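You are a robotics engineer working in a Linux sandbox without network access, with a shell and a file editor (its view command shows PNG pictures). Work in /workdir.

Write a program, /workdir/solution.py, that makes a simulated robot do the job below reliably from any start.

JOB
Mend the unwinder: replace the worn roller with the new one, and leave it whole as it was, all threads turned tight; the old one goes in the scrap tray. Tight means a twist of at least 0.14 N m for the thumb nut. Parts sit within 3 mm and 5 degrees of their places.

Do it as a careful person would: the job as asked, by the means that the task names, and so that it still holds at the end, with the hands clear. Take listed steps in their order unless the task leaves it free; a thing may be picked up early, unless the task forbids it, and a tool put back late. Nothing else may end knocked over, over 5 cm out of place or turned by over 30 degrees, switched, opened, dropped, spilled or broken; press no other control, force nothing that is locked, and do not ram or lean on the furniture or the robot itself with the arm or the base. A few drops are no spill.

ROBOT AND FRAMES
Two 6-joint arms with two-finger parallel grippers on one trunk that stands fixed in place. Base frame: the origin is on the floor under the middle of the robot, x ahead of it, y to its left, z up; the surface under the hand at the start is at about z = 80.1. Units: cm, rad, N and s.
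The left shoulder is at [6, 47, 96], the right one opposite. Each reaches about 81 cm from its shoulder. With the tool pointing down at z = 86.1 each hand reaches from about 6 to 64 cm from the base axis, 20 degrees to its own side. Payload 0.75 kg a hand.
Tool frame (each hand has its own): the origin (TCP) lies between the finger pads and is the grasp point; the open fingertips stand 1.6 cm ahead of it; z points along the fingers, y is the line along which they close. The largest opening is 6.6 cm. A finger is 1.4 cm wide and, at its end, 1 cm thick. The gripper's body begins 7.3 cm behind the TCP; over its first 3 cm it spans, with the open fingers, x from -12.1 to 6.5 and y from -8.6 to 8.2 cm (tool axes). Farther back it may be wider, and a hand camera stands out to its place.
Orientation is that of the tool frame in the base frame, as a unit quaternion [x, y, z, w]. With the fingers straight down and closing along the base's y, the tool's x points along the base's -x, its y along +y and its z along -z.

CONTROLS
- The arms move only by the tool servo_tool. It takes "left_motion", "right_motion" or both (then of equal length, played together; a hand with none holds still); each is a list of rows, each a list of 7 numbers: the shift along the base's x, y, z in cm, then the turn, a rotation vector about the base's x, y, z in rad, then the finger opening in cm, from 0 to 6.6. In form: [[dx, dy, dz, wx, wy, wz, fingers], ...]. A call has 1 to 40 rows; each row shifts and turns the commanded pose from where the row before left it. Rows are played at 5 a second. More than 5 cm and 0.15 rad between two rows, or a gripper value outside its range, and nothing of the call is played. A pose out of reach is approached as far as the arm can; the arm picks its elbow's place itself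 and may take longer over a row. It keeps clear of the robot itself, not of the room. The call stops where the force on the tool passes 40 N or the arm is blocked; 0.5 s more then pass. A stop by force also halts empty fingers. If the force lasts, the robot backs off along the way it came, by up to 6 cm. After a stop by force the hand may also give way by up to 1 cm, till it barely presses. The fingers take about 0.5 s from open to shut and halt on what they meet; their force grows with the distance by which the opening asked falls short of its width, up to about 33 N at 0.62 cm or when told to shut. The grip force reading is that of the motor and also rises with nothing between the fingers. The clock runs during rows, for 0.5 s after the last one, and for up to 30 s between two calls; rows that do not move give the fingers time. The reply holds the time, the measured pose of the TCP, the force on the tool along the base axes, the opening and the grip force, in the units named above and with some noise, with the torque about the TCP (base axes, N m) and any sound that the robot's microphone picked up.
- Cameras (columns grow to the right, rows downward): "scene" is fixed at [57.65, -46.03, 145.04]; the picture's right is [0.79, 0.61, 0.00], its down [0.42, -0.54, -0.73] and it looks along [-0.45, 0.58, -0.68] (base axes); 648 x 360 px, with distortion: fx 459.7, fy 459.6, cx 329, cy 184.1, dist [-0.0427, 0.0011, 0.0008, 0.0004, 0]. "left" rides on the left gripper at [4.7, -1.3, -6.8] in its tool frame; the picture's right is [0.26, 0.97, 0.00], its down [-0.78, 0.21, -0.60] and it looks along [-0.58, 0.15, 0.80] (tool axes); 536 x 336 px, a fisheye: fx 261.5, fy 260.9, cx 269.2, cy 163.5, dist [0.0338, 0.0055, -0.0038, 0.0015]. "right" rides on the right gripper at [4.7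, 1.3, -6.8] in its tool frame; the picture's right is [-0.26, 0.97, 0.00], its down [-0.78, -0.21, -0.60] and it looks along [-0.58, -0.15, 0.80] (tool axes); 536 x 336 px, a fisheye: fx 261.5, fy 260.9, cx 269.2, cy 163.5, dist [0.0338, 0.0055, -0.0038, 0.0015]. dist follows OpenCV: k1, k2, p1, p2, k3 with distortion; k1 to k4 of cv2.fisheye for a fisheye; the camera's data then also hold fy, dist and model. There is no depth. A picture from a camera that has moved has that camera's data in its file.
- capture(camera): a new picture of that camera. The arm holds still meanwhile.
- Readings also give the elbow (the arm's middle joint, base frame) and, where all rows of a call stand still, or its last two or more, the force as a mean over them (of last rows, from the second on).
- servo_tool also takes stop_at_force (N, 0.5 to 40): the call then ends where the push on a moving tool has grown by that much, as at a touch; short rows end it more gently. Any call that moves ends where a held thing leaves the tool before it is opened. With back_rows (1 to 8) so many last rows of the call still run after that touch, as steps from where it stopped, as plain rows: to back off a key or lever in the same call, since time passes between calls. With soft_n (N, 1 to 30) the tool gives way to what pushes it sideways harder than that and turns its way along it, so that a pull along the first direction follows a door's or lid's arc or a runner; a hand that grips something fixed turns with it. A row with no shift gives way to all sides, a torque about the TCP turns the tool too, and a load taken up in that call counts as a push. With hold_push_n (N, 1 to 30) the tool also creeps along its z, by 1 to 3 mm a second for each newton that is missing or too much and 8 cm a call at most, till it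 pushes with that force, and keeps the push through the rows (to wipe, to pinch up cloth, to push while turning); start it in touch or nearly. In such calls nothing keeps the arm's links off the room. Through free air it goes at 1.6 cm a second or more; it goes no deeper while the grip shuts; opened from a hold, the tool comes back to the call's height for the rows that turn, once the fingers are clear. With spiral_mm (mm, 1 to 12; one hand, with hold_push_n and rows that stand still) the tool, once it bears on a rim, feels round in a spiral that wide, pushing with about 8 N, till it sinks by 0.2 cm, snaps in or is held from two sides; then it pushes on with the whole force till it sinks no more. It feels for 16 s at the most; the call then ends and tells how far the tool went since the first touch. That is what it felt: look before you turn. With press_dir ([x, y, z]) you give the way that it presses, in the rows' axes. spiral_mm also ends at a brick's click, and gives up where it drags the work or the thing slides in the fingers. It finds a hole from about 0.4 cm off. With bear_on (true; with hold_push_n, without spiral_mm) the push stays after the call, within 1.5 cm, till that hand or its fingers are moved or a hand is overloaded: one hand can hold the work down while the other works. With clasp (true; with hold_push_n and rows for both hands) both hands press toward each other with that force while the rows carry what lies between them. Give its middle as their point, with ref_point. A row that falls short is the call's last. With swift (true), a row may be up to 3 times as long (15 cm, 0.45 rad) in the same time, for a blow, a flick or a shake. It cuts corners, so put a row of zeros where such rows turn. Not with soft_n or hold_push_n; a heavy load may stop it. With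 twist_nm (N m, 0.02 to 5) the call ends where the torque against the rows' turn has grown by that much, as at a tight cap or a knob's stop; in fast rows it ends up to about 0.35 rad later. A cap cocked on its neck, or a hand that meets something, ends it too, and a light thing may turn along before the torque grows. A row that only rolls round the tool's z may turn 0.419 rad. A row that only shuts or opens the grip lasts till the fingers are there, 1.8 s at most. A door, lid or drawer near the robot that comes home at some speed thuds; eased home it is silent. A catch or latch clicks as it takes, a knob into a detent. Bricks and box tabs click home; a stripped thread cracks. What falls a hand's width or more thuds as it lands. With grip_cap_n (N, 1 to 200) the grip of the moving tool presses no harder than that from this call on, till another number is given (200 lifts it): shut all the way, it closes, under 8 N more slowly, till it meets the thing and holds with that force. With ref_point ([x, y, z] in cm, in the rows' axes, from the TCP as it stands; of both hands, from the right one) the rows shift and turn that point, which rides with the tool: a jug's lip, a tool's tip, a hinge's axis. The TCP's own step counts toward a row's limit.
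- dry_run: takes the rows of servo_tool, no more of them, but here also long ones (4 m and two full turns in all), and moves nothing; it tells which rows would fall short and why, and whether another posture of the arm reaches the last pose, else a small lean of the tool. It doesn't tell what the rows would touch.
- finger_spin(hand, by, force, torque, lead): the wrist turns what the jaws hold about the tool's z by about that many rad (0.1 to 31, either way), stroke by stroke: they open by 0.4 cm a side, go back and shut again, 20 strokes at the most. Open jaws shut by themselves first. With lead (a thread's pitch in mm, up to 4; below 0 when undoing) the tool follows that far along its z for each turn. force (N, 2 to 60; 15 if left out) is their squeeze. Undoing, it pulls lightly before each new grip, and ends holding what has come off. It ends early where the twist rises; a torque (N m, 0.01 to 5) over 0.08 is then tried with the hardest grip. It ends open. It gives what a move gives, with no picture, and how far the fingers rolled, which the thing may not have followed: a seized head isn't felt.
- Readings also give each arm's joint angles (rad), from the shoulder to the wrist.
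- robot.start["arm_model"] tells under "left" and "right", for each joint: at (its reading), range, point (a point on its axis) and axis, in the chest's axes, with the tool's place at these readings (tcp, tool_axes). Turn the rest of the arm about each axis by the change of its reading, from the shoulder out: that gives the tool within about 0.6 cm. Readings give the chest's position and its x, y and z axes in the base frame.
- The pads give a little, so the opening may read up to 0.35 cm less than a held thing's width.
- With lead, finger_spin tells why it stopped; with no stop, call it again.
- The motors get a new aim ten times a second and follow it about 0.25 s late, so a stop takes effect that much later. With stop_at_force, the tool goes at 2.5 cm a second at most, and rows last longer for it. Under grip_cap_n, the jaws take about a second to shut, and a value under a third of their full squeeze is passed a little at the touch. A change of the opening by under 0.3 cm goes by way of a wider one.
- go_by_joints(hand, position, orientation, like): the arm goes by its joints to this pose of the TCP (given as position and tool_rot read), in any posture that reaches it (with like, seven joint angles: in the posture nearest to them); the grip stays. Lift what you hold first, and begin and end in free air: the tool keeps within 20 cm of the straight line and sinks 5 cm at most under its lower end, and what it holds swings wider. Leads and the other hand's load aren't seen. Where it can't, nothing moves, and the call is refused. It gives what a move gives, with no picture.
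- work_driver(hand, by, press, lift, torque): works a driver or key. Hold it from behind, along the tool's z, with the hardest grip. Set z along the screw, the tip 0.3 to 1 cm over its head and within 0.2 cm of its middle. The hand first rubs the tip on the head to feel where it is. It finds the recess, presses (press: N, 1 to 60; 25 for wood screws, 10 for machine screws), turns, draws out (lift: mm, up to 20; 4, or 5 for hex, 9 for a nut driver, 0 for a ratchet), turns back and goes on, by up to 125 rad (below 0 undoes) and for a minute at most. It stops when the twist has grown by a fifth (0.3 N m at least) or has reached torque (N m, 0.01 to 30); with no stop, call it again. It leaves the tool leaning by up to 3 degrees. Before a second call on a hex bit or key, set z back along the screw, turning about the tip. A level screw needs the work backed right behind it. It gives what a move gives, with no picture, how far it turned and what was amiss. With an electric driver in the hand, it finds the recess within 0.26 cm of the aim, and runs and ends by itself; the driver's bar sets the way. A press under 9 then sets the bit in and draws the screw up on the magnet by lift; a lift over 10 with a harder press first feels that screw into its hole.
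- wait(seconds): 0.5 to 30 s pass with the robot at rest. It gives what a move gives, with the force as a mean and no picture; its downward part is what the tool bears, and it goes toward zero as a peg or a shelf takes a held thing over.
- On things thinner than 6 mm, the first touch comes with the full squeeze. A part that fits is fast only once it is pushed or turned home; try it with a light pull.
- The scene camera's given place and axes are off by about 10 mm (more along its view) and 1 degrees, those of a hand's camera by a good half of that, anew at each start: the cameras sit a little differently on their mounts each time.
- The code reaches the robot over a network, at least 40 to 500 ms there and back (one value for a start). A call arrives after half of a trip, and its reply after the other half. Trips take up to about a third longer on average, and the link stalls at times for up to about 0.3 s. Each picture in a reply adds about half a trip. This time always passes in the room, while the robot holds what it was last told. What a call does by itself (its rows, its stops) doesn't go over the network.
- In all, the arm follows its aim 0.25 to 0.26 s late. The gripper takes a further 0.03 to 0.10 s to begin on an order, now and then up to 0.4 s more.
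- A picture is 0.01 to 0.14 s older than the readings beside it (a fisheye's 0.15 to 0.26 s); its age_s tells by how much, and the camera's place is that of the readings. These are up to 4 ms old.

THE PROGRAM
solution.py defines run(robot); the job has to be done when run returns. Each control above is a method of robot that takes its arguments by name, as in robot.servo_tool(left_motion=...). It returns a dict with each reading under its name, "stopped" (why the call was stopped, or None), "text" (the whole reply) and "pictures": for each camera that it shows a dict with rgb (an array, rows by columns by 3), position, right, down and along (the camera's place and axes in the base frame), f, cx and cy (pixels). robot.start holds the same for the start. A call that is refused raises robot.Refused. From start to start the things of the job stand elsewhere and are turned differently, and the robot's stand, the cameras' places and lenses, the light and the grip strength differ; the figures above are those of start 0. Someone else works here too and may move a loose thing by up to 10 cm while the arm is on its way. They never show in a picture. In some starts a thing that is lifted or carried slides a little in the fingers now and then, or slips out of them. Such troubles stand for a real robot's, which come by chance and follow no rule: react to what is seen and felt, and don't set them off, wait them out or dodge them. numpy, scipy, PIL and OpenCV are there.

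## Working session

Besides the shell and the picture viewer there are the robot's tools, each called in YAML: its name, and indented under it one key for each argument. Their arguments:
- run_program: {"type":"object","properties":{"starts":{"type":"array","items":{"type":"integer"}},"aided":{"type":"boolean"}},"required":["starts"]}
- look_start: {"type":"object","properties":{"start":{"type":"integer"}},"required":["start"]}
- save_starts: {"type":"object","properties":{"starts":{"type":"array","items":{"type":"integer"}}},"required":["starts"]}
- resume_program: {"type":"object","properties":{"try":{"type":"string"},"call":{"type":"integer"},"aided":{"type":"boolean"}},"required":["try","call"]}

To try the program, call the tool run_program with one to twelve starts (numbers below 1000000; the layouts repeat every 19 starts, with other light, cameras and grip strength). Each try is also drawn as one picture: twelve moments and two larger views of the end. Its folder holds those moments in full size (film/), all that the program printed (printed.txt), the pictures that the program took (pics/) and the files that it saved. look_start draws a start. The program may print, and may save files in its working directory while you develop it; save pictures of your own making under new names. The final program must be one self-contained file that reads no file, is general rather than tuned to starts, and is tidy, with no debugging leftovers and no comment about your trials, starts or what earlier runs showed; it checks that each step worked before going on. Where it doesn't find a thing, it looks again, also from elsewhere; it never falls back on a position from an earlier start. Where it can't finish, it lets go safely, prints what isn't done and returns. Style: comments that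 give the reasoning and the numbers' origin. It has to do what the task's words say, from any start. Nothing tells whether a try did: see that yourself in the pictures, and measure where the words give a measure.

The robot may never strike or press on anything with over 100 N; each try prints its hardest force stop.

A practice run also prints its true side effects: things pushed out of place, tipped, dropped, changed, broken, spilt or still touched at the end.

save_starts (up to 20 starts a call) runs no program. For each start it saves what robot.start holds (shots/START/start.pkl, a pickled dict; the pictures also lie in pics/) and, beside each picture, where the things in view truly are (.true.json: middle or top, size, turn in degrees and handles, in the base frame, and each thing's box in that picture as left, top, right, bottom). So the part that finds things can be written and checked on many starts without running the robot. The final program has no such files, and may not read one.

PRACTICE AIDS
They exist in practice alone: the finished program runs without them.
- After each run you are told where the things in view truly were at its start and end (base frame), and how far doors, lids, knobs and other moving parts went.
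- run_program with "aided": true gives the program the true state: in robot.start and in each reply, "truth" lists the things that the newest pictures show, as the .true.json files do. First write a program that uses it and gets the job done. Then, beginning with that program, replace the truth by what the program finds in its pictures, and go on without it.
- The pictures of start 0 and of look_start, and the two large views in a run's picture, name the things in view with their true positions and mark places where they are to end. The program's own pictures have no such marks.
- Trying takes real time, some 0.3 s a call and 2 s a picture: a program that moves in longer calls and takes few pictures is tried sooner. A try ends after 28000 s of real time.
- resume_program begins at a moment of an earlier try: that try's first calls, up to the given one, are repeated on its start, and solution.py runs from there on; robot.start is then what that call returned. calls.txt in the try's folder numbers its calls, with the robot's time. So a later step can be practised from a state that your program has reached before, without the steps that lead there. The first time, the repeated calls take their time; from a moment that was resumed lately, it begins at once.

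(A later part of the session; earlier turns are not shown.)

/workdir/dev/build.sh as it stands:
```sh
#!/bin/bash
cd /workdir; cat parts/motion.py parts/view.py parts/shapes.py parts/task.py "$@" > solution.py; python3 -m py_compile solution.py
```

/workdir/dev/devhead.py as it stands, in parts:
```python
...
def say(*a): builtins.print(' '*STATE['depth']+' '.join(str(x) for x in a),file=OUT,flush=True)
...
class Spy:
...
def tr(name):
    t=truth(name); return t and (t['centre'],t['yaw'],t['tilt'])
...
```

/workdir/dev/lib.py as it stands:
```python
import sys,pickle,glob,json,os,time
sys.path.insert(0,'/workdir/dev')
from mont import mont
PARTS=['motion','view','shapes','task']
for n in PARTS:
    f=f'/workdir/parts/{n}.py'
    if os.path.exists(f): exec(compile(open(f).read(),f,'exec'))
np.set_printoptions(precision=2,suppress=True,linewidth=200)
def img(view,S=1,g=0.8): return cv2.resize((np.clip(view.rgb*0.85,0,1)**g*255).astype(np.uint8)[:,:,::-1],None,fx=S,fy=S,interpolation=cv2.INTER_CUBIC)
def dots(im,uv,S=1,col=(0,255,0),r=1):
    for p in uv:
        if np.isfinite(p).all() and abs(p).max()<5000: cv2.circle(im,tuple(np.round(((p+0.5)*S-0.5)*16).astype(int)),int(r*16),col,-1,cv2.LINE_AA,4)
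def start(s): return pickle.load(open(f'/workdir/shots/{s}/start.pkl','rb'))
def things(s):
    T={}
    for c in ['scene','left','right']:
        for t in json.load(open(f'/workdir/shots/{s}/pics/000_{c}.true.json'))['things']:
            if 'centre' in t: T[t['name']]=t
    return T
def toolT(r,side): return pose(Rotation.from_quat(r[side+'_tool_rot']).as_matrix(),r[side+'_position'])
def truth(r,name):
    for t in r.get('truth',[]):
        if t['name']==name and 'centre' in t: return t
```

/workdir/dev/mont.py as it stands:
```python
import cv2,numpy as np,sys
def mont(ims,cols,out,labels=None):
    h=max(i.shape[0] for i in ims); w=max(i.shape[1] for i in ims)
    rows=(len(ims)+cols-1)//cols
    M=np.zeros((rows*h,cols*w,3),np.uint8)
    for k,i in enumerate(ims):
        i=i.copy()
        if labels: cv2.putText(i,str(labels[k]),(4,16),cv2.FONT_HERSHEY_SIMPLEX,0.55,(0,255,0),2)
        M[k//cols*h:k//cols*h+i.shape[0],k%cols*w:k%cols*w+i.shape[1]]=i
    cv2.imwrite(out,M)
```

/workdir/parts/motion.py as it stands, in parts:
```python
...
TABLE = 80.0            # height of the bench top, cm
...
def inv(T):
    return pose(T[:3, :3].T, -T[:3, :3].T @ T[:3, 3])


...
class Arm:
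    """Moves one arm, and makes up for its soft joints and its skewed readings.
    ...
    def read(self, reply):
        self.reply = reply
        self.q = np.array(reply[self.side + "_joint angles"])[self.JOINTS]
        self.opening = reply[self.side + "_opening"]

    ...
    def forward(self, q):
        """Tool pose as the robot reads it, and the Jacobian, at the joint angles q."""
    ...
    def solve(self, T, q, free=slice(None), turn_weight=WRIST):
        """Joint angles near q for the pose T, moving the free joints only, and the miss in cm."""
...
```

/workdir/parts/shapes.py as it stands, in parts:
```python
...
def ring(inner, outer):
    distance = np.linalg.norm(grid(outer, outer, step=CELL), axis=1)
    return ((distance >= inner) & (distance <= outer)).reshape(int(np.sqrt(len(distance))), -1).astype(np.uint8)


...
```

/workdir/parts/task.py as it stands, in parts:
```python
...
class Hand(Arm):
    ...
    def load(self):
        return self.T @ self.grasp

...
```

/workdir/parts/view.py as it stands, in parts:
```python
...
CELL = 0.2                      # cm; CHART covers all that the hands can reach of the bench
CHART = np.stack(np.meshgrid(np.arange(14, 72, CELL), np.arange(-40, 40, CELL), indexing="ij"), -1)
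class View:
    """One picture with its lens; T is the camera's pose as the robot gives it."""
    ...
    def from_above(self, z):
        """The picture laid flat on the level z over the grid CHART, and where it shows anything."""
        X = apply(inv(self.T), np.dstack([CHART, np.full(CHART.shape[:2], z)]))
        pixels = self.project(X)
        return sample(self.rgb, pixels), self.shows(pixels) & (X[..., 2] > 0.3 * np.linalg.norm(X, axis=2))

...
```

run_program:
  starts: [1,9,2,18]
  aided: true

```text
start 1: the program ran to its end; ended at 22 s after 6 calls; force stops 0; side effects: none; picture: runs/015_start1/film.png
truly, at the start (base frame, cm): new roller middle [34.3, -10.1, 82.0], turned -140.0 degrees; thumb nut middle [39.2, -3.3, 86.8], turned -90.0 degrees; worn roller middle [39.2, -3.3, 84.0], turned -90.0 degrees; scrap tray top [45.8, -13.1, 80.4], turned -173.0 degrees; unwinder middle [41.0, 1.5, 83.7], turned -90.0 degrees; scrap tray middle [45.8, -13.1, 81.2], turned -173.0 degrees; read button middle [58.2, -0.2, 81.4], slid to -0.0 (shut 0.0, open 0.4); reagent reservoir middle [62.0, -13.5, 81.5], turned -94.0 degrees; wash bottle middle [73.5, -17.4, 90.5], turned 110.0 degrees; well plate lid middle [62.0, 33.8, 81.7], turned -93.0 degrees; six-well plate middle [62.0, 33.8, 81.0], turned -93.0 degrees
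truly, at the end (base frame, cm): new roller middle [34.3, -10.1, 82.0], turned -140.0 degrees; thumb nut middle [39.2, -3.3, 86.8], turned -90.0 degrees; worn roller middle [39.2, -3.3, 84.0], turned -90.0 degrees; scrap tray top [45.8, -13.1, 80.4], turned -173.0 degrees; unwinder middle [41.0, 1.5, 83.7], turned -90.0 degrees; scrap tray middle [45.8, -13.1, 81.2], turned -173.0 degrees; read button middle [58.2, -0.2, 81.4], slid to -0.0 (shut 0.0, open 0.4); reagent reservoir middle [62.0, -13.5, 81.5], turned -94.0 degrees; wash bottle middle [73.5, -17.4, 90.5], turned 110.0 degrees; shaker speed dial middle [77.4, -9.6, 86.1], turned to 0.0 degrees (shut 0.0, open 300.0); shaker power switch middle [77.4, 1.8, 86.1], turned to 0.0 degrees (shut 0.0, open 60.0); well plate lid middle [62.0, 33.8, 81.7], turned -93.0 degrees; six-well plate middle [62.0, 33.8, 81.0], turned -93.0 degrees
truly, parts that move: read button slides from 0 (shut) to 4 (open) mm: -0 at the start, -0 to -0 on the way, -0 at the end; shaker speed dial turns from 0 (shut) to 300 (open) degrees: 0 at the start, 0 to 0 on the way, 0 at the end; shaker power switch turns from 0 (shut) to 60 (open) degrees: 0 at the start, 0 to 0 on the way, 0 at the end

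start 9: the program ran to its end; ended at 23 s after 6 calls; force stops 0; side effects: none; picture: runs/015_start9/film.png
truly, at the start (base frame, cm): new roller middle [25.1, -11.2, 82.0], turned -16.0 degrees; thumb nut middle [29.2, 1.7, 86.8], turned -90.0 degrees; worn roller middle [29.2, 1.7, 84.0], turned -90.0 degrees; scrap tray top [38.0, -9.0, 80.4], turned -90.0 degrees; unwinder middle [31.0, 6.5, 83.7], turned -90.0 degrees; scrap tray middle [38.0, -9.0, 81.2], turned -90.0 degrees; read button middle [48.2, 4.8, 81.4], slid to -0.0 (shut 0.0, open 0.4); reagent reservoir middle [52.0, -8.5, 81.5], turned -94.0 degrees; wash bottle middle [63.5, -12.4, 90.5], turned 110.0 degrees; well plate lid middle [52.0, 38.8, 81.7], turned -93.0 degrees; six-well plate middle [52.0, 38.8, 81.0], turned -93.0 degrees; shaker power switch middle [67.4, 6.8, 86.1], turned to 0.0 degrees (shut 0.0, open 60.0); lab beaker middle [69.5, 16.5, 84.7], turned -90.0 degrees; twelve-well plate middle [66.8, 29.0, 81.0], turned -89.0 degrees
truly, at the end (base frame, cm): new roller middle [25.1, -11.2, 82.0], turned -16.0 degrees; thumb nut middle [29.2, 1.7, 86.8], turned -90.0 degrees; worn roller middle [29.2, 1.7, 84.0], turned -90.0 degrees; scrap tray top [38.0, -9.0, 80.4], turned -90.0 degrees; unwinder middle [31.0, 6.5, 83.7], turned -90.0 degrees; scrap tray middle [38.0, -9.0, 81.2], turned -90.0 degrees; read button middle [48.2, 4.8, 81.4], slid to -0.0 (shut 0.0, open 0.4); reagent reservoir middle [52.0, -8.5, 81.5], turned -94.0 degrees; wash bottle middle [63.5, -12.4, 90.5], turned 110.0 degrees; shaker power switch middle [67.4, 6.8, 86.1], turned to 0.0 degrees (shut 0.0, open 60.0); shaker speed dial middle [67.4, -4.6, 86.1], turned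 to 0.0 degrees (shut 0.0, open 300.0); lab beaker middle [69.5, 16.5, 84.7], turned -90.0 degrees; well plate lid middle [52.0, 38.8, 81.7], turned -93.0 degrees; six-well plate middle [52.0, 38.8, 81.0], turned -93.0 degrees
truly, parts that move: read button slides from 0 (shut) to 4 (open) mm: -0 at the start, -0 to -0 on the way, -0 at the end; shaker power switch turns from 0 (shut) to 60 (open) degrees: 0 at the start, 0 to 0 on the way, 0 at the end; shaker speed dial turns from 0 (shut) to 300 (open) degrees: 0 at the start, 0 to 0 on the way, 0 at the end

start 2: the program ran to its end; ended at 18 s after 6 calls; force stops 0; side effects: none; picture: runs/015_start2/film.png
truly, at the start (base frame, cm): new roller middle [38.3, -13.7, 82.0], turned 30.0 degrees; thumb nut middle [44.2, -3.3, 86.8], turned -90.0 degrees; worn roller middle [44.2, -3.3, 84.0], turned -90.0 degrees; scrap tray top [46.7, -16.8, 80.4], turned 78.0 degrees; unwinder middle [46.0, 1.5, 83.7], turned -90.0 degrees; scrap tray middle [46.7, -16.8, 81.2], turned 78.0 degrees; read button middle [63.2, -0.2, 81.4], slid to -0.0 (shut 0.0, open 0.4)
truly, at the end (base frame, cm): new roller middle [38.3, -13.7, 82.0], turned 30.0 degrees; thumb nut middle [44.2, -3.3, 86.8], turned -90.0 degrees; worn roller middle [44.2, -3.3, 84.0], turned -90.0 degrees; scrap tray top [46.7, -16.8, 80.4], turned 78.0 degrees; unwinder middle [46.0, 1.5, 83.7], turned -90.0 degrees; scrap tray middle [46.7, -16.8, 81.2], turned 78.0 degrees; read button middle [63.2, -0.2, 81.4], slid to -0.0 (shut 0.0, open 0.4); reagent reservoir middle [67.0, -13.5, 81.5], turned -94.0 degrees; wash bottle middle [78.5, -17.4, 90.5], turned 110.0 degrees; shaker speed dial middle [82.4, -9.6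, 86.1], turned to 0.0 degrees (shut 0.0, open 300.0); shaker power switch middle [82.4, 1.8, 86.1], turned to 0.0 degrees (shut 0.0, open 60.0)
truly, parts that move: read button slides from 0 (shut) to 4 (open) mm: -0 at the start, -0 to -0 on the way, -0 at the end; shaker speed dial turns from 0 (shut) to 300 (open) degrees: 0 at the start, 0 to 0 on the way, 0 at the end; shaker power switch turns from 0 (shut) to 60 (open) degrees: 0 at the start, 0 to 0 on the way, 0 at the end

start 18: the program ran to its end; ended at 20 s after 6 calls; force stops 0; side effects: none; picture: runs/015_start18/film.png
truly, at the start (base frame, cm): new roller middle [43.3, -5.2, 82.0], turned -91.0 degrees; thumb nut middle [44.2, 6.7, 86.8], turned -90.0 degrees; worn roller middle [44.2, 6.7, 84.0], turned -90.0 degrees; scrap tray top [53.0, -4.0, 80.4], turned -90.0 degrees; unwinder middle [46.0, 11.5, 83.7], turned -90.0 degrees; scrap tray middle [53.0, -4.0, 81.2], turned -90.0 degrees; read button middle [63.2, 9.8, 81.4], slid to -0.0 (shut 0.0, open 0.4)
truly, at the end (base frame, cm): new roller middle [43.3, -5.2, 82.0], turned -91.0 degrees; thumb nut middle [44.2, 6.7, 86.8], turned -90.0 degrees; worn roller middle [44.2, 6.7, 84.0], turned -90.0 degrees; scrap tray top [53.0, -4.0, 80.4], turned -90.0 degrees; unwinder middle [46.0, 11.5, 83.7], turned -90.0 degrees; scrap tray middle [53.0, -4.0, 81.2], turned -90.0 degrees; read button middle [63.2, 9.8, 81.4], slid to -0.0 (shut 0.0, open 0.4); reagent reservoir middle [67.0, -3.5, 81.5], turned -94.0 degrees; wash bottle middle [78.5, -7.4, 90.5], turned 110.0 degrees; shaker power switch middle [82.4, 11.8, 86.1], turned to 0.0 degrees (shut 0.0, open 60.0); shaker speed dial middle [82.4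, 0.4, 86.1], turned to 0.0 degrees (shut 0.0, open 300.0)
truly, parts that move: read button slides from 0 (shut) to 4 (open) mm: -0 at the start, -0 to -0 on the way, -0 at the end; shaker power switch turns from 0 (shut) to 60 (open) degrees: 0 at the start, 0 to 0 on the way, 0 at the end; shaker speed dial turns from 0 (shut) to 300 (open) degrees: 0 at the start, 0 to 0 on the way, 0 at the end
```

```bash
cd /workdir; sed 's/\([^ ]\)  */\1 /g' runs/015_start1/out.txt | cut -c1-200
```

```text
> survey n 0 t 0
 > scene n 0 t 0
 > visit n 3 t 9.4
Traceback (most recent call last):
  File "solution.py", line 1267, in run
    for step in (j.survey,j.nut_off,j.worn_to_tray,j.new_on,j.nut_on): j.attempt(step,2)
                                                                       ~~~~~~~~~^^^^^^^^
  File "solution.py", line 927, in attempt
    return step()
  File "solution.py", line 1204, in g
    try: r=f(self,*a,**k)
           ~^^^^^^^^^^^^^
  File "solution.py", line 960, in survey
    self.visit()
    ~~~~~~~~~~^^
  File "solution.py", line 1204, in g
    try: r=f(self,*a,**k)
           ~^^^^^^^^^^^^^
  File "solution.py", line 982, in visit
    self.use(hand)
    ~~~~~~~~^^^^^^
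  File "solution.py", line 975, in use
    hand.sight()
    ~~~~~~~~~~^^
  File "solution.py", line 1204, in g
    try: r=f(self,*a,**k)
           ~^^^^^^^^^^^^^
  File "solution.py", line 758, in sight
    view, fit = self.look(), None
                ~~~~~~~~~^^
  File "solution.py", line 1204, in g
    try: r=f(self,*a,**k)
           ~^^^^^^^^^^^^^
  File "solution.py", line 731, in look
    self.read(self.robot.capture(camera=self.side))
    ~~~~~~~~~^^^^^^^^^^^^^^^^^^^^^^^^^^^^^^^^^^^^^^
  File "solution.py", line 106, in read
    self.q = np.array(reply[self.side + "_joint angles"])[self.JOINTS]
                      ~~~~~^^^^^^^^^^^^^^^^^^^^^^^^^^^^^
KeyError: 'right_joint angles'
```

```bash
cd /workdir; python3 - <<'E'
s=open('parts/task.py').read()
s=s.replace('''        self.read(self.robot.capture(camera=self.side))
        view = View(self.reply["pictures"][self.side])
''','''        view = View(self.robot.capture(camera=self.side)["pictures"][self.side])
''')
open('parts/task.py','w').write(s)
s=open('parts/motion.py').read()
s=s.replace('''        self.q = np.array(reply[self.side + "_joint angles"])[self.JOINTS]
''','''        q = np.array(reply[self.side + "_joint angles"])[self.JOINTS]
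        # The angles are given to 0.001 rad, the TCP to 0.01 cm, which is finer; so the latter refines them.
        T, jacobian = self.forward(q)
        shift = jacobian[:3]
        self.q = q + shift.T @ np.linalg.solve(shift @ shift.T + (0.01 / 0.001) ** 2 * np.eye(3),
                                               reply[self.side + "_position"] - T[:3, 3])
''')
open('parts/motion.py','w').write(s)
E
dev/build.sh dev/devhead.py dev/exp.py; cat > dev/o.sh <<'E'
#!/bin/bash
# o.sh run [grep -v pattern]
sed 's/\([^ ]\)  */\1 /g; s/\[ /[/g; s/ \]/]/g' /workdir/runs/$1/out.txt | grep -Ev "${2:-^$}" | cut -c1-210
E
chmod +x dev/o.sh
```

```text
(no output)
```

run_program:
  starts: [1]
  aided: true

```text
start 1: the program ran to its end; ended at 572 s after 297 calls; force stops 0; side effects: none; picture: runs/016_start1/film.png
truly, at the start (base frame, cm): new roller middle [34.3, -10.1, 82.0], turned -140.0 degrees; thumb nut middle [39.2, -3.3, 86.8], turned -90.0 degrees; worn roller middle [39.2, -3.3, 84.0], turned -90.0 degrees; scrap tray top [45.8, -13.1, 80.4], turned -173.0 degrees; unwinder middle [41.0, 1.5, 83.7], turned -90.0 degrees; scrap tray middle [45.8, -13.1, 81.2], turned -173.0 degrees; read button middle [58.2, -0.2, 81.4], slid to -0.0 (shut 0.0, open 0.4); reagent reservoir middle [62.0, -13.5, 81.5], turned -94.0 degrees; wash bottle middle [73.5, -17.4, 90.5], turned 110.0 degrees; well plate lid middle [62.0, 33.8, 81.7], turned -93.0 degrees; six-well plate middle [62.0, 33.8, 81.0], turned -93.0 degrees
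truly, at the end (base frame, cm): new roller middle [39.1, -3.4, 84.0], turned -140.0 degrees; thumb nut middle [39.1, -3.4, 86.8], turned 49.0 degrees; worn roller middle [45.7, -13.2, 82.4], turned -102.0 degrees; scrap tray top [46.0, -13.0, 80.4], turned -173.0 degrees; scrap tray middle [46.0, -13.0, 81.2], turned -173.0 degrees; unwinder middle [41.0, 1.4, 83.7], turned -90.0 degrees; well plate lid middle [62.0, 33.8, 81.7], turned -93.0 degrees; six-well plate middle [62.0, 33.8, 81.0], turned -93.0 degrees
truly, parts that move: read button slides from 0 (shut) to 4 (open) mm: -0 at the start, -0 to -0 on the way, -0 at the end; shaker speed dial turns from 0 (shut) to 300 (open) degrees: 0 at the start, 0 to 0 on the way, 0 at the end; shaker power switch turns from 0 (shut) to 60 (open) degrees: 0 at the start, 0 to 0 on the way, 0 at the end; shaker platform turns from 0 (shut) to 360 (open) degrees: 0 at the start, 0 to 0 on the way, 0 at the end; shaker eccentric turns from 0 (shut) to 360 (open) degrees: -0 at the start, -0 to -0 on the way, -0 at the end
```

```bash
cd /workdir; dev/o.sh 016_start1
```

```text
> survey n 0 t 0
 > scene n 0 t 0
 > visit n 3 t 9.1
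  sight 1 n 6 r (0.42, 163) [39.42 -4.24] tilt [-0.3 -2.9] lift 0.04 tcp [-2.85 -1.18 16.91] st 55.8 
  sight 2 n 9 r (0.94, 127) [39.4 -4.35] tilt [-0.7 -2.9] lift -0.13 tcp [-0.42 -0.56 12.45] st 57.0 
> nut_off n 9 t 28.9
 > visit n 9 t 28.9
  sight 3 n 12 r (0.95, 130) [39.48 -4.34] tilt [-0.8 -3.1] lift -0.12 tcp [-0.51 -0.56 12.59] st 56.9 
  on_spindle nut 7.52 (0.92, 66) ([39.2, -3.3, 86.8], -90.0, 0)
 sight 4 n 13 r (0.94, 130) [39.5 -4.33] tilt [-0.9 -3.2] lift -0.13 tcp [-0.53 -0.56 12.58] st 56.9 
  on_spindle nut 7.5 (0.91, 66) ([39.2, -3.3, 86.8], -90.0, 0)
 sight 5 n 15 r (0.97, 115) [39.56 -4.34] tilt [-1. -3.1] lift -0.14 tcp [0.04 0.12 10.05] st 57.2 
  on_spindle nut 7.48 (0.86, 66) ([39.2, -3.3, 86.8], -90.0, 0)
 sight 6 n 19 r (0.93, 104) [39.52 -4.35] tilt [-1. -3.2] lift -0.13 tcp [0.01 -0.04 8.11] st 56.7 
  on_spindle nut 7.47 (0.76, 66) ([39.2, -3.3, 86.8], -90.0, 0)
 sight 7 n 26 r (0.92, 93) [39.53 -4.33] tilt [-1. -3.2] lift -0.16 tcp [0.02 0.03 8.12] st 56.6 
  on_spindle nut 7.56 (0.73, 66) ([39.2, -3.3, 86.9], -66.0, 0)
 sight 8 n 33 r (0.91, 93) [39.56 -4.33] tilt [-1. -3.2] lift -0.16 tcp [0.04 0.02 8.19] st 56.6 
  on_spindle nut 7.66 (0.71, 66) ([39.2, -3.3, 87.0], -38.0, 0)
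 sight 9 n 40 r (0.93, 94) [39.52 -4.32] tilt [-1. -3.3] lift -0.13 tcp [0.01 -0.06 8.1] st 56.6 
  on_spindle nut 7.77 (0.68, 66) ([39.2, -3.3, 87.1], -10.0, 0)
 sight 10 n 47 r (0.93, 94) [39.55 -4.32] tilt [-1. -3.2] lift -0.12 tcp [0.06 0.07 8.31] st 56.6 
  on_spindle nut 7.87 (0.71, 66) ([39.2, -3.3, 87.2], 19.0, 0)
 sight 11 n 56 r (0.93, 92) [39.53 -4.37] tilt [-1. -3.2] lift -0.15 tcp [0.1 0.08 8.31] st 56.7 
  on_spindle nut 8.0 (0.73, 66) ([39.2, -3.3, 87.3], 46.0, 0)
 settle calls 10 miss [-0.02 -0.03 -0.01] [-0.01 0.03 0.12]
 sight 12 n 73 r (0.93, 94) [39.51 -4.38] tilt [-1. -3.2] lift -0.14 tcp [0.04 -0.01 8.18] st 56.7 
  on_spindle nut 8.08 (0.73, 66) ([39.2, -3.3, 87.4], 74.0, 0)
 sight 13 n 80 r (0.94, 95) [39.53 -4.38] tilt [-1. -3.2] lift -0.13 tcp [0.02 0.03 8.29] st 56.7 
  on_spindle nut 8.1 (0.73, 66) ([39.2, -3.3, 87.4], 103.0, 0)
 > pull_off nut 8.1034877395429 [39.53 -4.38 88.1] n 80 t 172.6
  sight 14 n 85 r (0.93, 96) [39.51 -4.37] tilt [-1. -3.2] lift -0.14 tcp [0.03 -0.11 8.53] st 56.8 
  sight 15 n 88 r (0.95, 97) [39.53 -4.37] tilt [-1. -3.2] lift -0.15 tcp [0. 0.03 8.6] st 56.8 
  grip nut 2.7
  look 16 grasp [-0.18 -0.02 0.77] lean -0.024 fit (0.83, 53) true ([39.2, -3.3, 87.4], 103.0, 0)
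 > put_aside n 91 t 183.9
  > free_spot n 91 t 183.9
   look 17 grasp [-0.11 -0.02 0.67] lean -0.01 fit (0.9, 52) true ([35.0, -8.8, 90.0], 103.0, 1)
   free 17 [1.67 -18.23 0.]
  > put_down [41.2 -22.6 80.] n 94 t 187.8
   look 18 grasp [-0.08 -0.02 0.62] lean -0.001 fit (0.98, 52) true ([41.1, -21.9, 82.3], 87.0, 1)
> worn_to_tray n 101 t 208.8
 > choose worn roller [39.48 -4.34 86.] [45.88 -14.36 84.4] n 101 t 208.8
 > find_tray n 101 t 208.8
  tray 19 [45.67 -14.01] ([45.8, -13.1, 81.2], -173.0, 0)
 > visit right n 104 t 212.7
  sight 20 n 107 r (0.94, 128) [39.5 -4.36] tilt [-1.1 -3.2] lift -0.17 tcp [-0.46 -0.55 12.4] st 57.1 
  on_spindle worn roller 6.13 (0.71, 78) ([39.2, -3.3, 84.0], -90.0, 0)
 > pull_off worn roller 6.0 [45.67 -14.01 84.4] n 107 t 218.0
  sight 21 n 110 r (0.94, 108) [39.51 -4.37] tilt [-1. -3.2] lift -0.16 tcp [-0.02 -0.01 8.42] st 56.8 
  settle calls 11 miss [-0.06 0.01 -0.15] [-0.05 0.17 0.04]
  sight 22 n 122 r (0.83, 96) [39.5 -4.35] tilt [-1.1 -3.2] lift -0.13 tcp [0.07 -0.02 5.77] st 56.2 
  sight 23 n 125 r (0.84, 99) [39.51 -4.33] tilt [-1. -2.9] lift -0.14 tcp [-0.07 -0.04 5.49] st 56.2 
  grip worn roller 2.82
  look 24 grasp [-0.1 -0.01 -0.5] lean 0.002 fit (0.75, 56) true ([39.2, -3.4, 84.0], -90.0, 0)
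 > find_tray n 128 t 244.4
  look 25 grasp [-0.15 -0.02 -0.4] lean 0.004 fit (0.95, 56) true ([44.2, -14.2, 91.2], -102.0, 1)
  tray 25 [45.73 -14.12] ([45.8, -13.1, 81.2], -173.0, 0)
 > put_down [45.73 -14.12 80.4] n 131 t 249.0
  look 26 grasp [-0.12 -0.02 -0.47] lean -0.013 fit (0.68, 57) true ([45.5, -13.4, 83.9], -102.0, 1)
 > find_tray n 138 t 267.0
  tray 27 [45.88 -13.91] ([46.0, -13.0, 81.2], -173.0, 0)
> new_on n 141 t 270.1
 > pick_up new roller [39.5 -4.36 91.35] n 141 t 270.1
  > choose new roller [34.36 -11.22 84.] [39.5 -4.36 91.35] n 141 t 270.1
  > spot new roller n 141 t 270.1
   spotted 28 [34.56 -11.08 83.87] ([34.3, -10.1, 82.0], -140.0, 0)
  grip new roller 2.85
  look 31 grasp [-0.01 -0.01 -0.44] lean 0.002 fit (0.98, 57) true ([34.3, -10.1, 82.0], -140.0, 0)
 > put_on 6.0 n 156 t 295.2
  look 32 grasp [-0.02 -0.01 -0.42] lean 0.004 fit (0.96, 57) true ([39.2, -3.4, 90.8], -140.0, 0)
  sight 32 n 159 r (0.9, 78) [39.51 -4.44] tilt [-1.1 -3.] lift -0.13 tcp [0.06 0.1 12.36] st 57.7 foot [0.08 0.08 8.79]
  look 33 grasp [-0.01 -0.01 -0.43] lean 0.004 fit (0.98, 57) true ([39.2, -3.5, 90.0], -140.0, 0)
  sight 33 n 165 r (0.94, 78) [39.53 -4.42] tilt [-1.1 -3.1] lift -0.09 tcp [0. -0.03 11.46] st 57.2 foot [0.05 -0.02 7.89]
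  look 34 grasp [-0. -0.01 -0.45] lean 0.002 fit (0.98, 57) true ([39.2, -3.4, 86.9], -140.0, 0)
  sight 34 n 167 r (0.94, 84) [39.52 -4.37] tilt [-1. -3.2] lift -0.14 tcp [0.01 0. 8.42] st 56.7 foot [0.02 0.01 4.87]
 > visit n 171 t 322.9
  sight 35 n 174 r (0.94, 128) [39.48 -4.44] tilt [-1.1 -3.1] lift -0.14 tcp [-0.39 -0.59 12.75] st 57.0 
  on_spindle new roller 5.98 (1.0, 78) ([39.2, -3.4, 84.0], -140.0, 0)
> nut_on n 174 t 325.9
 > visit n 174 t 325.9
  sight 36 n 177 r (0.93, 127) [39.48 -4.35] tilt [-1.1 -3.2] lift -0.14 tcp [-0.45 -0.64 12.08] st 57.0 
  on_spindle nut None (0.11, 66) ([41.2, -21.7, 80.7], 87.0, 0)
 > pick_up nut [39.48 -4.35 88.75] n 177 t 329.3
  > choose nut [41.2 -22.6 81.4] [39.48 -4.35 88.75] n 177 t 329.3
  > spot nut n 177 t 329.3
   spotted 37 [41.27 -22.46 81.29] ([41.2, -21.7, 80.7], 87.0, 0)
  grip nut 2.66
  look 40 grasp [0.05 -0.02 0.38] lean 0.008 fit (0.98, 51) true ([41.3, -21.8, 80.7], 86.0, 1)
 > put_on 8.1 n 188 t 352.1
  look 41 grasp [0.02 -0.02 0.43] lean 0.004 fit (0.92, 51) true ([39.1, -3.3, 89.7], 103.0, 1)
  sight 41 n 191 r (0.93, 84) [39.57 -4.4] tilt [-1.1 -3.2] lift -0.14 tcp [-0.08 0.1 10.71] st 57.3 foot [-0.07 0.07 8.88]
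  look 42 grasp [0. -0.02 0.46] lean 0.001 fit (0.82, 51) true ([39.1, -3.4, 88.6], 103.0, 1)
  sight 42 n 195 r (0.95, 81) [39.53 -4.38] tilt [-1.1 -3.3] lift -0.13 tcp [-0.01 0.04 9.69] st 56.9 foot [0.01 0.03 7.82]
  look 43 grasp [-0.11 -0.03 0.63] lean -0.028 fit (0.92, 51) true ([39.2, -3.4, 87.4], 103.0, 0)
  sight 43 n 197 r (0.95, 83) [39.54 -4.37] tilt [-1. -3.2] lift -0.14 tcp [0.03 0.07 8.4] st 56.7 foot [0.16 0.18 6.37]
 sight 44 n 200 r (0.93, 94) [39.53 -4.38] tilt [-1. -3.2] lift -0.14 tcp [0.08 0.06 8.4] st 56.7 
  on_spindle nut 8.05 (0.77, 66) ([39.2, -3.4, 87.4], 103.0, 0)
 stroke 0 None ([39.2, -3.4, 87.3], -92.0, 0)
 stroke 1 None ([39.2, -3.4, 87.3], 74.0, 0)
 sight 45 n 215 r (0.9, 92) [39.52 -4.39] tilt [-1. -3.2] lift -0.13 tcp [0.03 0.06 8.46] st 56.7 
  on_spindle nut 7.95 (0.76, 66) ([39.2, -3.4, 87.3], 74.0, 0)
 stroke 2 None ([39.2, -3.4, 87.2], -121.0, 0)
 stroke 3 None ([39.2, -3.4, 87.2], 45.0, 0)
 sight 46 n 224 r (0.88, 93) [39.52 -4.39] tilt [-0.9 -3.3] lift -0.15 tcp [-0. 0.09 8.11] st 56.7 
  on_spindle nut 7.85 (0.7, 66) ([39.2, -3.4, 87.2], 45.0, 0)
 stroke 4 None ([39.2, -3.4, 87.1], -149.0, 0)
 stroke 5 None ([39.2, -3.4, 87.1], 17.0, 0)
 sight 47 n 235 r (0.91, 93) [39.51 -4.41] tilt [-1. -3.1] lift -0.14 tcp [0. 0.04 8.24] st 56.7 
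  on_spindle nut 7.75 (0.76, 66) ([39.2, -3.4, 87.1], 17.0, 0)
 stroke 6 None ([39.2, -3.4, 87.0], -177.0, 0)
 stroke 7 None ([39.2, -3.4, 86.9], -10.0, 0)
 sight 48 n 244 r (0.91, 96) [39.5 -4.41] tilt [-1.1 -3.] lift -0.12 tcp [-0.04 0.05 8.3] st 56.6 
  on_spindle nut 7.66 (0.77, 66) ([39.2, -3.4, 86.9], -10.0, 0)
 stroke 8 None ([39.2, -3.4, 86.9], 156.0, 0)
 stroke 9 None ([39.2, -3.4, 86.8], -38.0, 0)
 sight 49 n 253 r (0.9, 93) [39.5 -4.39] tilt [-1. -3.1] lift -0.14 tcp [0.01 0.01 8.28] st 56.6 
  on_spindle nut 7.55 (0.73, 66) ([39.2, -3.4, 86.8], -38.0, 0)
 READY 257
 sight 50 n 258 r (0.89, 93) [39.52 -4.4] tilt [-1. -3.2] lift -0.12 tcp [0.02 0.05 8.05] st 56.6 
  on_spindle nut 7.53 (0.77, 66) ([39.2, -3.4, 86.8], -38.0, 0)
    shut 259 op 2.7 gf 32.7 F [-8.1, -9.9, -0.3] tz -0.02 roll -97.2 lag -0.24 tcp [0.03 0. 8.18] nut ([39.2, -3.4, 86.8], -38.0, 0)
    turn 260 op 2.7 gf 33.3 F [-6.7, -8.9, 0.6] tz 0.09 roll -86.2 lag 0.2 tcp [0.03 -0. 8.18] nut ([39.2, -3.4, 86.8], -49.0, 0)
    turn 261 op 2.7 gf 33.0 F [-7.1, -8.8, -0.8] tz 0.06 roll -75.0 lag 0.51 tcp [0.02 -0.01 8.18] nut ([39.2, -3.4, 86.8], -60.0, 0)
    turn 262 op 2.7 gf 32.7 F [1.9, 1.9, 0.0] tz 0.07 roll -63.4 lag 0.39 tcp [0.01 -0.02 8.17] nut ([39.2, -3.4, 86.8], -72.0, 0)
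    turn 263 op 2.7 gf 32.8 F [9.0, 10.1, 2.8] tz 0.03 roll -52.1 lag 0.51 tcp [0. -0.02 8.16] nut ([39.2, -3.4, 86.8], -83.0, 0)
    turn 264 op 2.7 gf 33.5 F [2.1, 3.3, 0.1] tz 0.04 roll -40.8 lag 0.69 tcp [-0.01 -0.02 8.16] nut ([39.2, -3.4, 86.8], -94.0, 0)
    turn 265 op 2.7 gf 32.4 F [-5.2, -7.3, 1.2] tz 0.1 roll -29.1 lag 0.48 tcp [-0.04 -0.03 8.17] nut ([39.2, -3.4, 86.8], -106.0, 0)
    turn 266 op 2.7 gf 32.3 F [-4.9, -7.8, -0.7] tz 0.09 roll -17.5 lag 0.31 tcp [-0.04 -0.03 8.17] nut ([39.2, -3.4, 86.8], -117.0, 0)
    turn 267 op 2.7 gf 33.1 F [8.0, 10.8, 3.5] tz 0.09 roll -6.0 lag 0.32 tcp [-0.05 -0.03 8.16] nut ([39.2, -3.4, 86.8], -129.0, 0)
    turn 268 op 2.7 gf 33.2 F [-3.7, -4.5, -0.1] tz 0.07 roll 5.0 lag 0.79 tcp [-0.06 -0.01 8.16] nut ([39.2, -3.4, 86.8], -140.0, 0)
    turn 269 op 2.7 gf 33.3 F [-3.3, -2.8, 0.4] tz 0.08 roll 16.7 lag 0.58 tcp [-0.07 -0.01 8.16] nut ([39.2, -3.4, 86.8], -152.0, 0)
    turn 270 op 2.7 gf 33.5 F [-5.7, -6.5, 0.3] tz 0.07 roll 28.0 lag 0.68 tcp [-0.07 0. 8.16] nut ([39.2, -3.4, 86.8], -163.0, 0)
    turn 271 op 2.7 gf 32.8 F [-3.4, -3.6, -0.2] tz 0.02 roll 39.4 lag 0.74 tcp [-0.07 0.01 8.15] nut ([39.2, -3.4, 86.8], -174.0, 0)
    turn 272 op 2.7 gf 33.1 F [-1.4, -2.6, 0.5] tz 0.1 roll 51.0 lag 0.64 tcp [-0.06 0.04 8.13] nut ([39.2, -3.4, 86.8], 174.0, 0)
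    turn 273 op 2.7 gf 32.8 F [-3.6, -3.7, -0.1] tz 0.08 roll 62.4 lag 0.66 tcp [-0.06 0.06 8.13] nut ([39.2, -3.4, 86.8], 163.0, 0)
    turn 274 op 2.7 gf 33.0 F [-5.4, -5.2, 0.7] tz 0.09 roll 74.1 lag 0.43 tcp [-0.06 0.06 8.13] nut ([39.2, -3.4, 86.8], 151.0, 0)
    turn 275 op 2.7 gf 33.3 F [5.3, 6.3, -0.4] tz 0.06 roll 85.3 lag 0.66 tcp [-0.05 0.07 8.12] nut ([39.2, -3.4, 86.8], 140.0, 0)
 sight 51 n 277 r (0.89, 89) [39.5 -4.4] tilt [-1. -3.2] lift -0.14 tcp [0.05 0.01 8.08] st 56.6 
  on_spindle nut 7.48 (0.76, 66) ([39.2, -3.4, 86.8], 140.0, 0)
    shut 282 op 2.68 gf 32.7 F [1.5, 3.5, 0.5] tz -0.03 roll -97.2 lag -0.17 tcp [0.04 -0.01 8.39] nut ([39.1, -3.4, 86.8], 140.0, 0)
    turn 283 op 2.68 gf 33.4 F [-5.2, -7.8, 0.6] tz 0.08 roll -86.3 lag 0.36 tcp [0.04 -0.01 8.39] nut ([39.1, -3.4, 86.8], 128.0, 0)
    turn 284 op 2.68 gf 32.9 F [5.2, 6.1, 1.3] tz 0.11 roll -74.9 lag 0.39 tcp [0.03 -0.02 8.39] nut ([39.1, -3.4, 86.8], 117.0, 0)
    turn 285 op 2.68 gf 32.8 F [-4.5, -6.8, -0.8] tz 0.08 roll -63.4 lag 0.4 tcp [0.03 -0.02 8.39] nut ([39.1, -3.4, 86.8], 106.0, 0)
    turn 286 op 2.68 gf 32.6 F [-4.4, -4.5, 0.1] tz 0.04 roll -51.9 lag 0.33 tcp [0.02 -0.02 8.38] nut ([39.1, -3.4, 86.8], 94.0, 0)
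    turn 287 op 2.68 gf 33.2 F [-12.1, -16.4, 0.0] tz 0.09 roll -40.5 lag 0.4 tcp [0.01 -0.02 8.38] nut ([39.2, -3.4, 86.8], 83.0, 0)
    turn 288 op 2.68 gf 33.3 F [-5.7, -7.4, 0.6] tz 0.05 roll -29.0 lag 0.37 tcp [-0.01 -0.01 8.38] nut ([39.2, -3.4, 86.8], 71.0, 0)
    turn 289 op 2.68 gf 32.5 F [5.0, 5.4, 1.3] tz 0.22 roll -17.8 lag 0.7 tcp [-0.02 0. 8.36] nut ([39.1, -3.4, 86.8], 60.0, 0)
    turn 290 op 2.68 gf 32.8 F [6.2, 7.7, 1.7] tz 0.31 roll -6.8 lag 1.16 tcp [-0.03 0. 8.36] nut ([39.1, -3.4, 86.8], 49.0, 0)
 sight 52 n 292 r (0.92, 95) [39.47 -4.4] tilt [-1. -3.2] lift -0.13 tcp [-0.06 0.05 8.21] st 56.6 
  on_spindle nut 7.46 (0.74, 66) ([39.1, -3.4, 86.8], 49.0, 0)
> clear_hand n 294 t 562.7
```

```bash
cd /workdir
export OMP_NUM_THREADS=1; cat > /tmp/a.py <<'E'
exec(open('/workdir/dev/lib.py').read())
L=pickle.load(open(f'runs/016_start1/log.pkl','rb'))
e=L[17]; v=View(e['pic']); v.T=e['T']@inv(e['mount']); v.hidden=e['hidden']
rgb,seen=v.from_above(TABLE)
white = cv2.morphologyEx(rgb.min(axis=2) * seen, cv2.MORPH_CLOSE, ring(0, 0.6))
col=cv2.blur(np.ptp(rgb, axis=2), (5, 5)) * seen > 0.2
def f(a): 
    a=np.clip(a*220,0,255).astype(np.uint8); a=a if a.ndim==3 else np.dstack([a]*3)
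    return cv2.resize(a[::-1,::-1,::-1][80:,100:330],None,fx=2,fy=2)
mont([img(v),f(rgb*seen[...,None]),f(white),f(cv2.erode(white,ring(0,2.6))-col)],4,'view/a.png')
E
python3 /tmp/a.py
cat > dev/exp2.py <<'E'
def run(robot):
    robot=Spy(robot); a=Arm(robot,'right') if 'arm_model' in robot.start else None
    r=robot.servo_tool(right_motion=[[0,0,0,0,0,0,0]],grip_cap_n=200)
    z=Rotation.from_quat(r['right_tool_rot']).as_matrix()[:,2]
    for i in range(14):
        r=robot.servo_tool(right_motion=[[0,0,0,*(z*.05),0]]*2+[[0,0,0,0,0,0,0]]*2); say(i,r['right_torque'],r['right_joint angles'][6],r['right_opening'],tr('thumb nut'),tr('unwinder'))
E
dev/build.sh dev/devhead.py dev/exp2.py
```

```text
(no output)
```

View /workdir/view/a.png

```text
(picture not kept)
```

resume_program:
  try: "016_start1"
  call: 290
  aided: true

```text
start 1: the program ran to its end; ended at 579 s after 15 calls; force stops 0; side effects: feed nut is still touched; picture: runs/017_start1/film.png
truly, at the start (base frame, cm): new roller middle [34.3, -10.1, 82.0], turned -140.0 degrees; thumb nut middle [39.2, -3.3, 86.8], turned -90.0 degrees; worn roller middle [39.2, -3.3, 84.0], turned -90.0 degrees; scrap tray top [45.8, -13.1, 80.4], turned -173.0 degrees; unwinder middle [41.0, 1.5, 83.7], turned -90.0 degrees; scrap tray middle [45.8, -13.1, 81.2], turned -173.0 degrees; read button middle [58.2, -0.2, 81.4], slid to -0.0 (shut 0.0, open 0.4); reagent reservoir middle [62.0, -13.5, 81.5], turned -94.0 degrees; wash bottle middle [73.5, -17.4, 90.5], turned 110.0 degrees; well plate lid middle [62.0, 33.8, 81.7], turned -93.0 degrees; six-well plate middle [62.0, 33.8, 81.0], turned -93.0 degrees
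truly, at the end (base frame, cm): new roller middle [39.1, -3.4, 84.0], turned -140.0 degrees; thumb nut middle [39.1, -3.4, 86.8], turned 84.0 degrees; worn roller middle [45.7, -13.3, 82.4], turned -102.0 degrees; scrap tray top [45.9, -13.0, 80.4], turned -173.0 degrees; unwinder middle [41.0, 1.4, 83.7], turned -90.0 degrees; scrap tray middle [45.9, -13.0, 81.2], turned -173.0 degrees; read button middle [58.2, -0.2, 81.4], slid to -0.0 (shut 0.0, open 0.4); reagent reservoir middle [62.0, -13.5, 81.5], turned -94.0 degrees; wash bottle middle [73.5, -17.4, 90.5], turned 110.0 degrees; shaker power switch middle [77.4, 1.8, 86.1], turned to 0.0 degrees (shut 0.0, open 60.0); shaker speed dial middle [77.4, -9.6, 86.1], turned to 0.0 degrees (shut 0.0, open 300.0); lab beaker middle [79.5, 11.5, 84.7], turned -90.0 degrees; well plate lid middle [62.0, 33.8, 81.7], turned -93.0 degrees; six-well plate middle [62.0, 33.8, 81.0], turned -93.0 degrees; plate shaker middle [83.5, -4.0, 82.6], turned -90.0 degrees
truly, parts that move: read button slides from 0 (shut) to 4 (open) mm: -0 at the start, -0 to -0 on the way, -0 at the end; shaker speed dial turns from 0 (shut) to 300 (open) degrees: 0 at the start, 0 to 0 on the way, 0 at the end; shaker power switch turns from 0 (shut) to 60 (open) degrees: 0 at the start, 0 to 0 on the way, 0 at the end; shaker platform turns from 0 (shut) to 360 (open) degrees: 0 at the start, 0 to 0 on the way, 0 at the end
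```

```bash
cd /workdir; ls runs | tail -1; dev/o.sh $(ls runs | tail -1)
```

```text
017_start1
0 [-0.34, 0.13, 0.27] -0.023 2.67 ([39.1, -3.4, 86.8], 85.0, 0) ([41.0, 1.4, 83.7], -90.0, 0)
1 [0.3, -0.08, 0.22] 0.086 2.62 ([39.1, -3.4, 86.8], 85.0, 0) ([41.0, 1.4, 83.7], -90.0, 0)
2 [0.25, -0.16, 0.46] 0.169 2.62 ([39.1, -3.4, 86.8], 85.0, 0) ([41.0, 1.4, 83.7], -90.0, 0)
3 [-0.16, 0.09, 0.54] 0.272 2.66 ([39.1, -3.4, 86.8], 84.0, 0) ([41.0, 1.4, 83.7], -90.0, 0)
4 [0.05, -0.07, 0.38] 0.379 2.68 ([39.1, -3.4, 86.8], 85.0, 0) ([41.0, 1.4, 83.7], -90.0, 0)
5 [0.13, -0.08, 0.2] 0.492 2.65 ([39.1, -3.4, 86.8], 85.0, 0) ([41.0, 1.4, 83.7], -90.0, 0)
6 [0.03, -0.09, 0.2] 0.595 2.65 ([39.1, -3.4, 86.8], 85.0, 0) ([41.0, 1.4, 83.7], -90.0, 0)
7 [0.17, 0.04, 0.37] 0.679 2.61 ([39.1, -3.4, 86.8], 85.0, 0) ([41.0, 1.4, 83.7], -90.0, 0)
8 [0.28, 0.04, 0.54] 0.771 2.65 ([39.1, -3.4, 86.8], 84.0, 0) ([41.0, 1.4, 83.7], -90.0, 0)
9 [0.25, -0.01, 0.41] 0.88 2.66 ([39.1, -3.4, 86.8], 84.0, 0) ([41.0, 1.4, 83.7], -90.0, 0)
10 [0.34, -0.24, 0.32] 0.991 2.66 ([39.1, -3.4, 86.8], 85.0, 0) ([41.0, 1.4, 83.7], -90.0, 0)
11 [0.4, -0.1, 0.21] 1.1 2.66 ([39.1, -3.4, 86.8], 85.0, 0) ([41.0, 1.4, 83.7], -90.0, 0)
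12 [0.25, 0.03, 0.35] 1.19 2.64 ([39.1, -3.4, 86.8], 85.0, 0) ([41.0, 1.4, 83.7], -90.0, 0)
13 [0.38, -0.29, 0.59] 1.271 2.63 ([39.1, -3.4, 86.8], 84.0, 0) ([41.0, 1.4, 83.7], -90.0, 0)
```

```bash
cd /workdir
export OMP_NUM_THREADS=1; cat > /tmp/a.py <<'E'
exec(open('/workdir/dev/lib.py').read())
ims=[]
for s in range(19):
    v=View(start(s)['pictures']['scene']); S=np.array(things(s)['thumb nut']['centre'][:2])
    rgb,seen=v.from_above(TABLE)
    white = cv2.morphologyEx(rgb.min(axis=2) * seen, cv2.MORPH_CLOSE, ring(0, 1.2))
    white=cv2.erode(white,ring(0,2.6))
    a=np.clip(rgb*220*seen[...,None],0,255).astype(np.uint8)
    a[white>.8]=a[white>.8]*[.6,1,.6]; a[(white>.72)&(white<=.8)]=a[(white>.72)&(white<=.8)]*[1,.6,.6]
    i,j=np.round((S-CHART[0,0])/CELL).astype(int)
    a=np.pad(a,((150,150),(150,150),(0,0)))[i+150-90:i+150+110,j+150-125:j+150+100]
    ims.append(cv2.resize(a[::-1,::-1,::-1],None,fx=1.6,fy=1.6))
mont(ims,5,'view/a.png',range(19))
E
python3 /tmp/a.py
```

```text
(no output)
```

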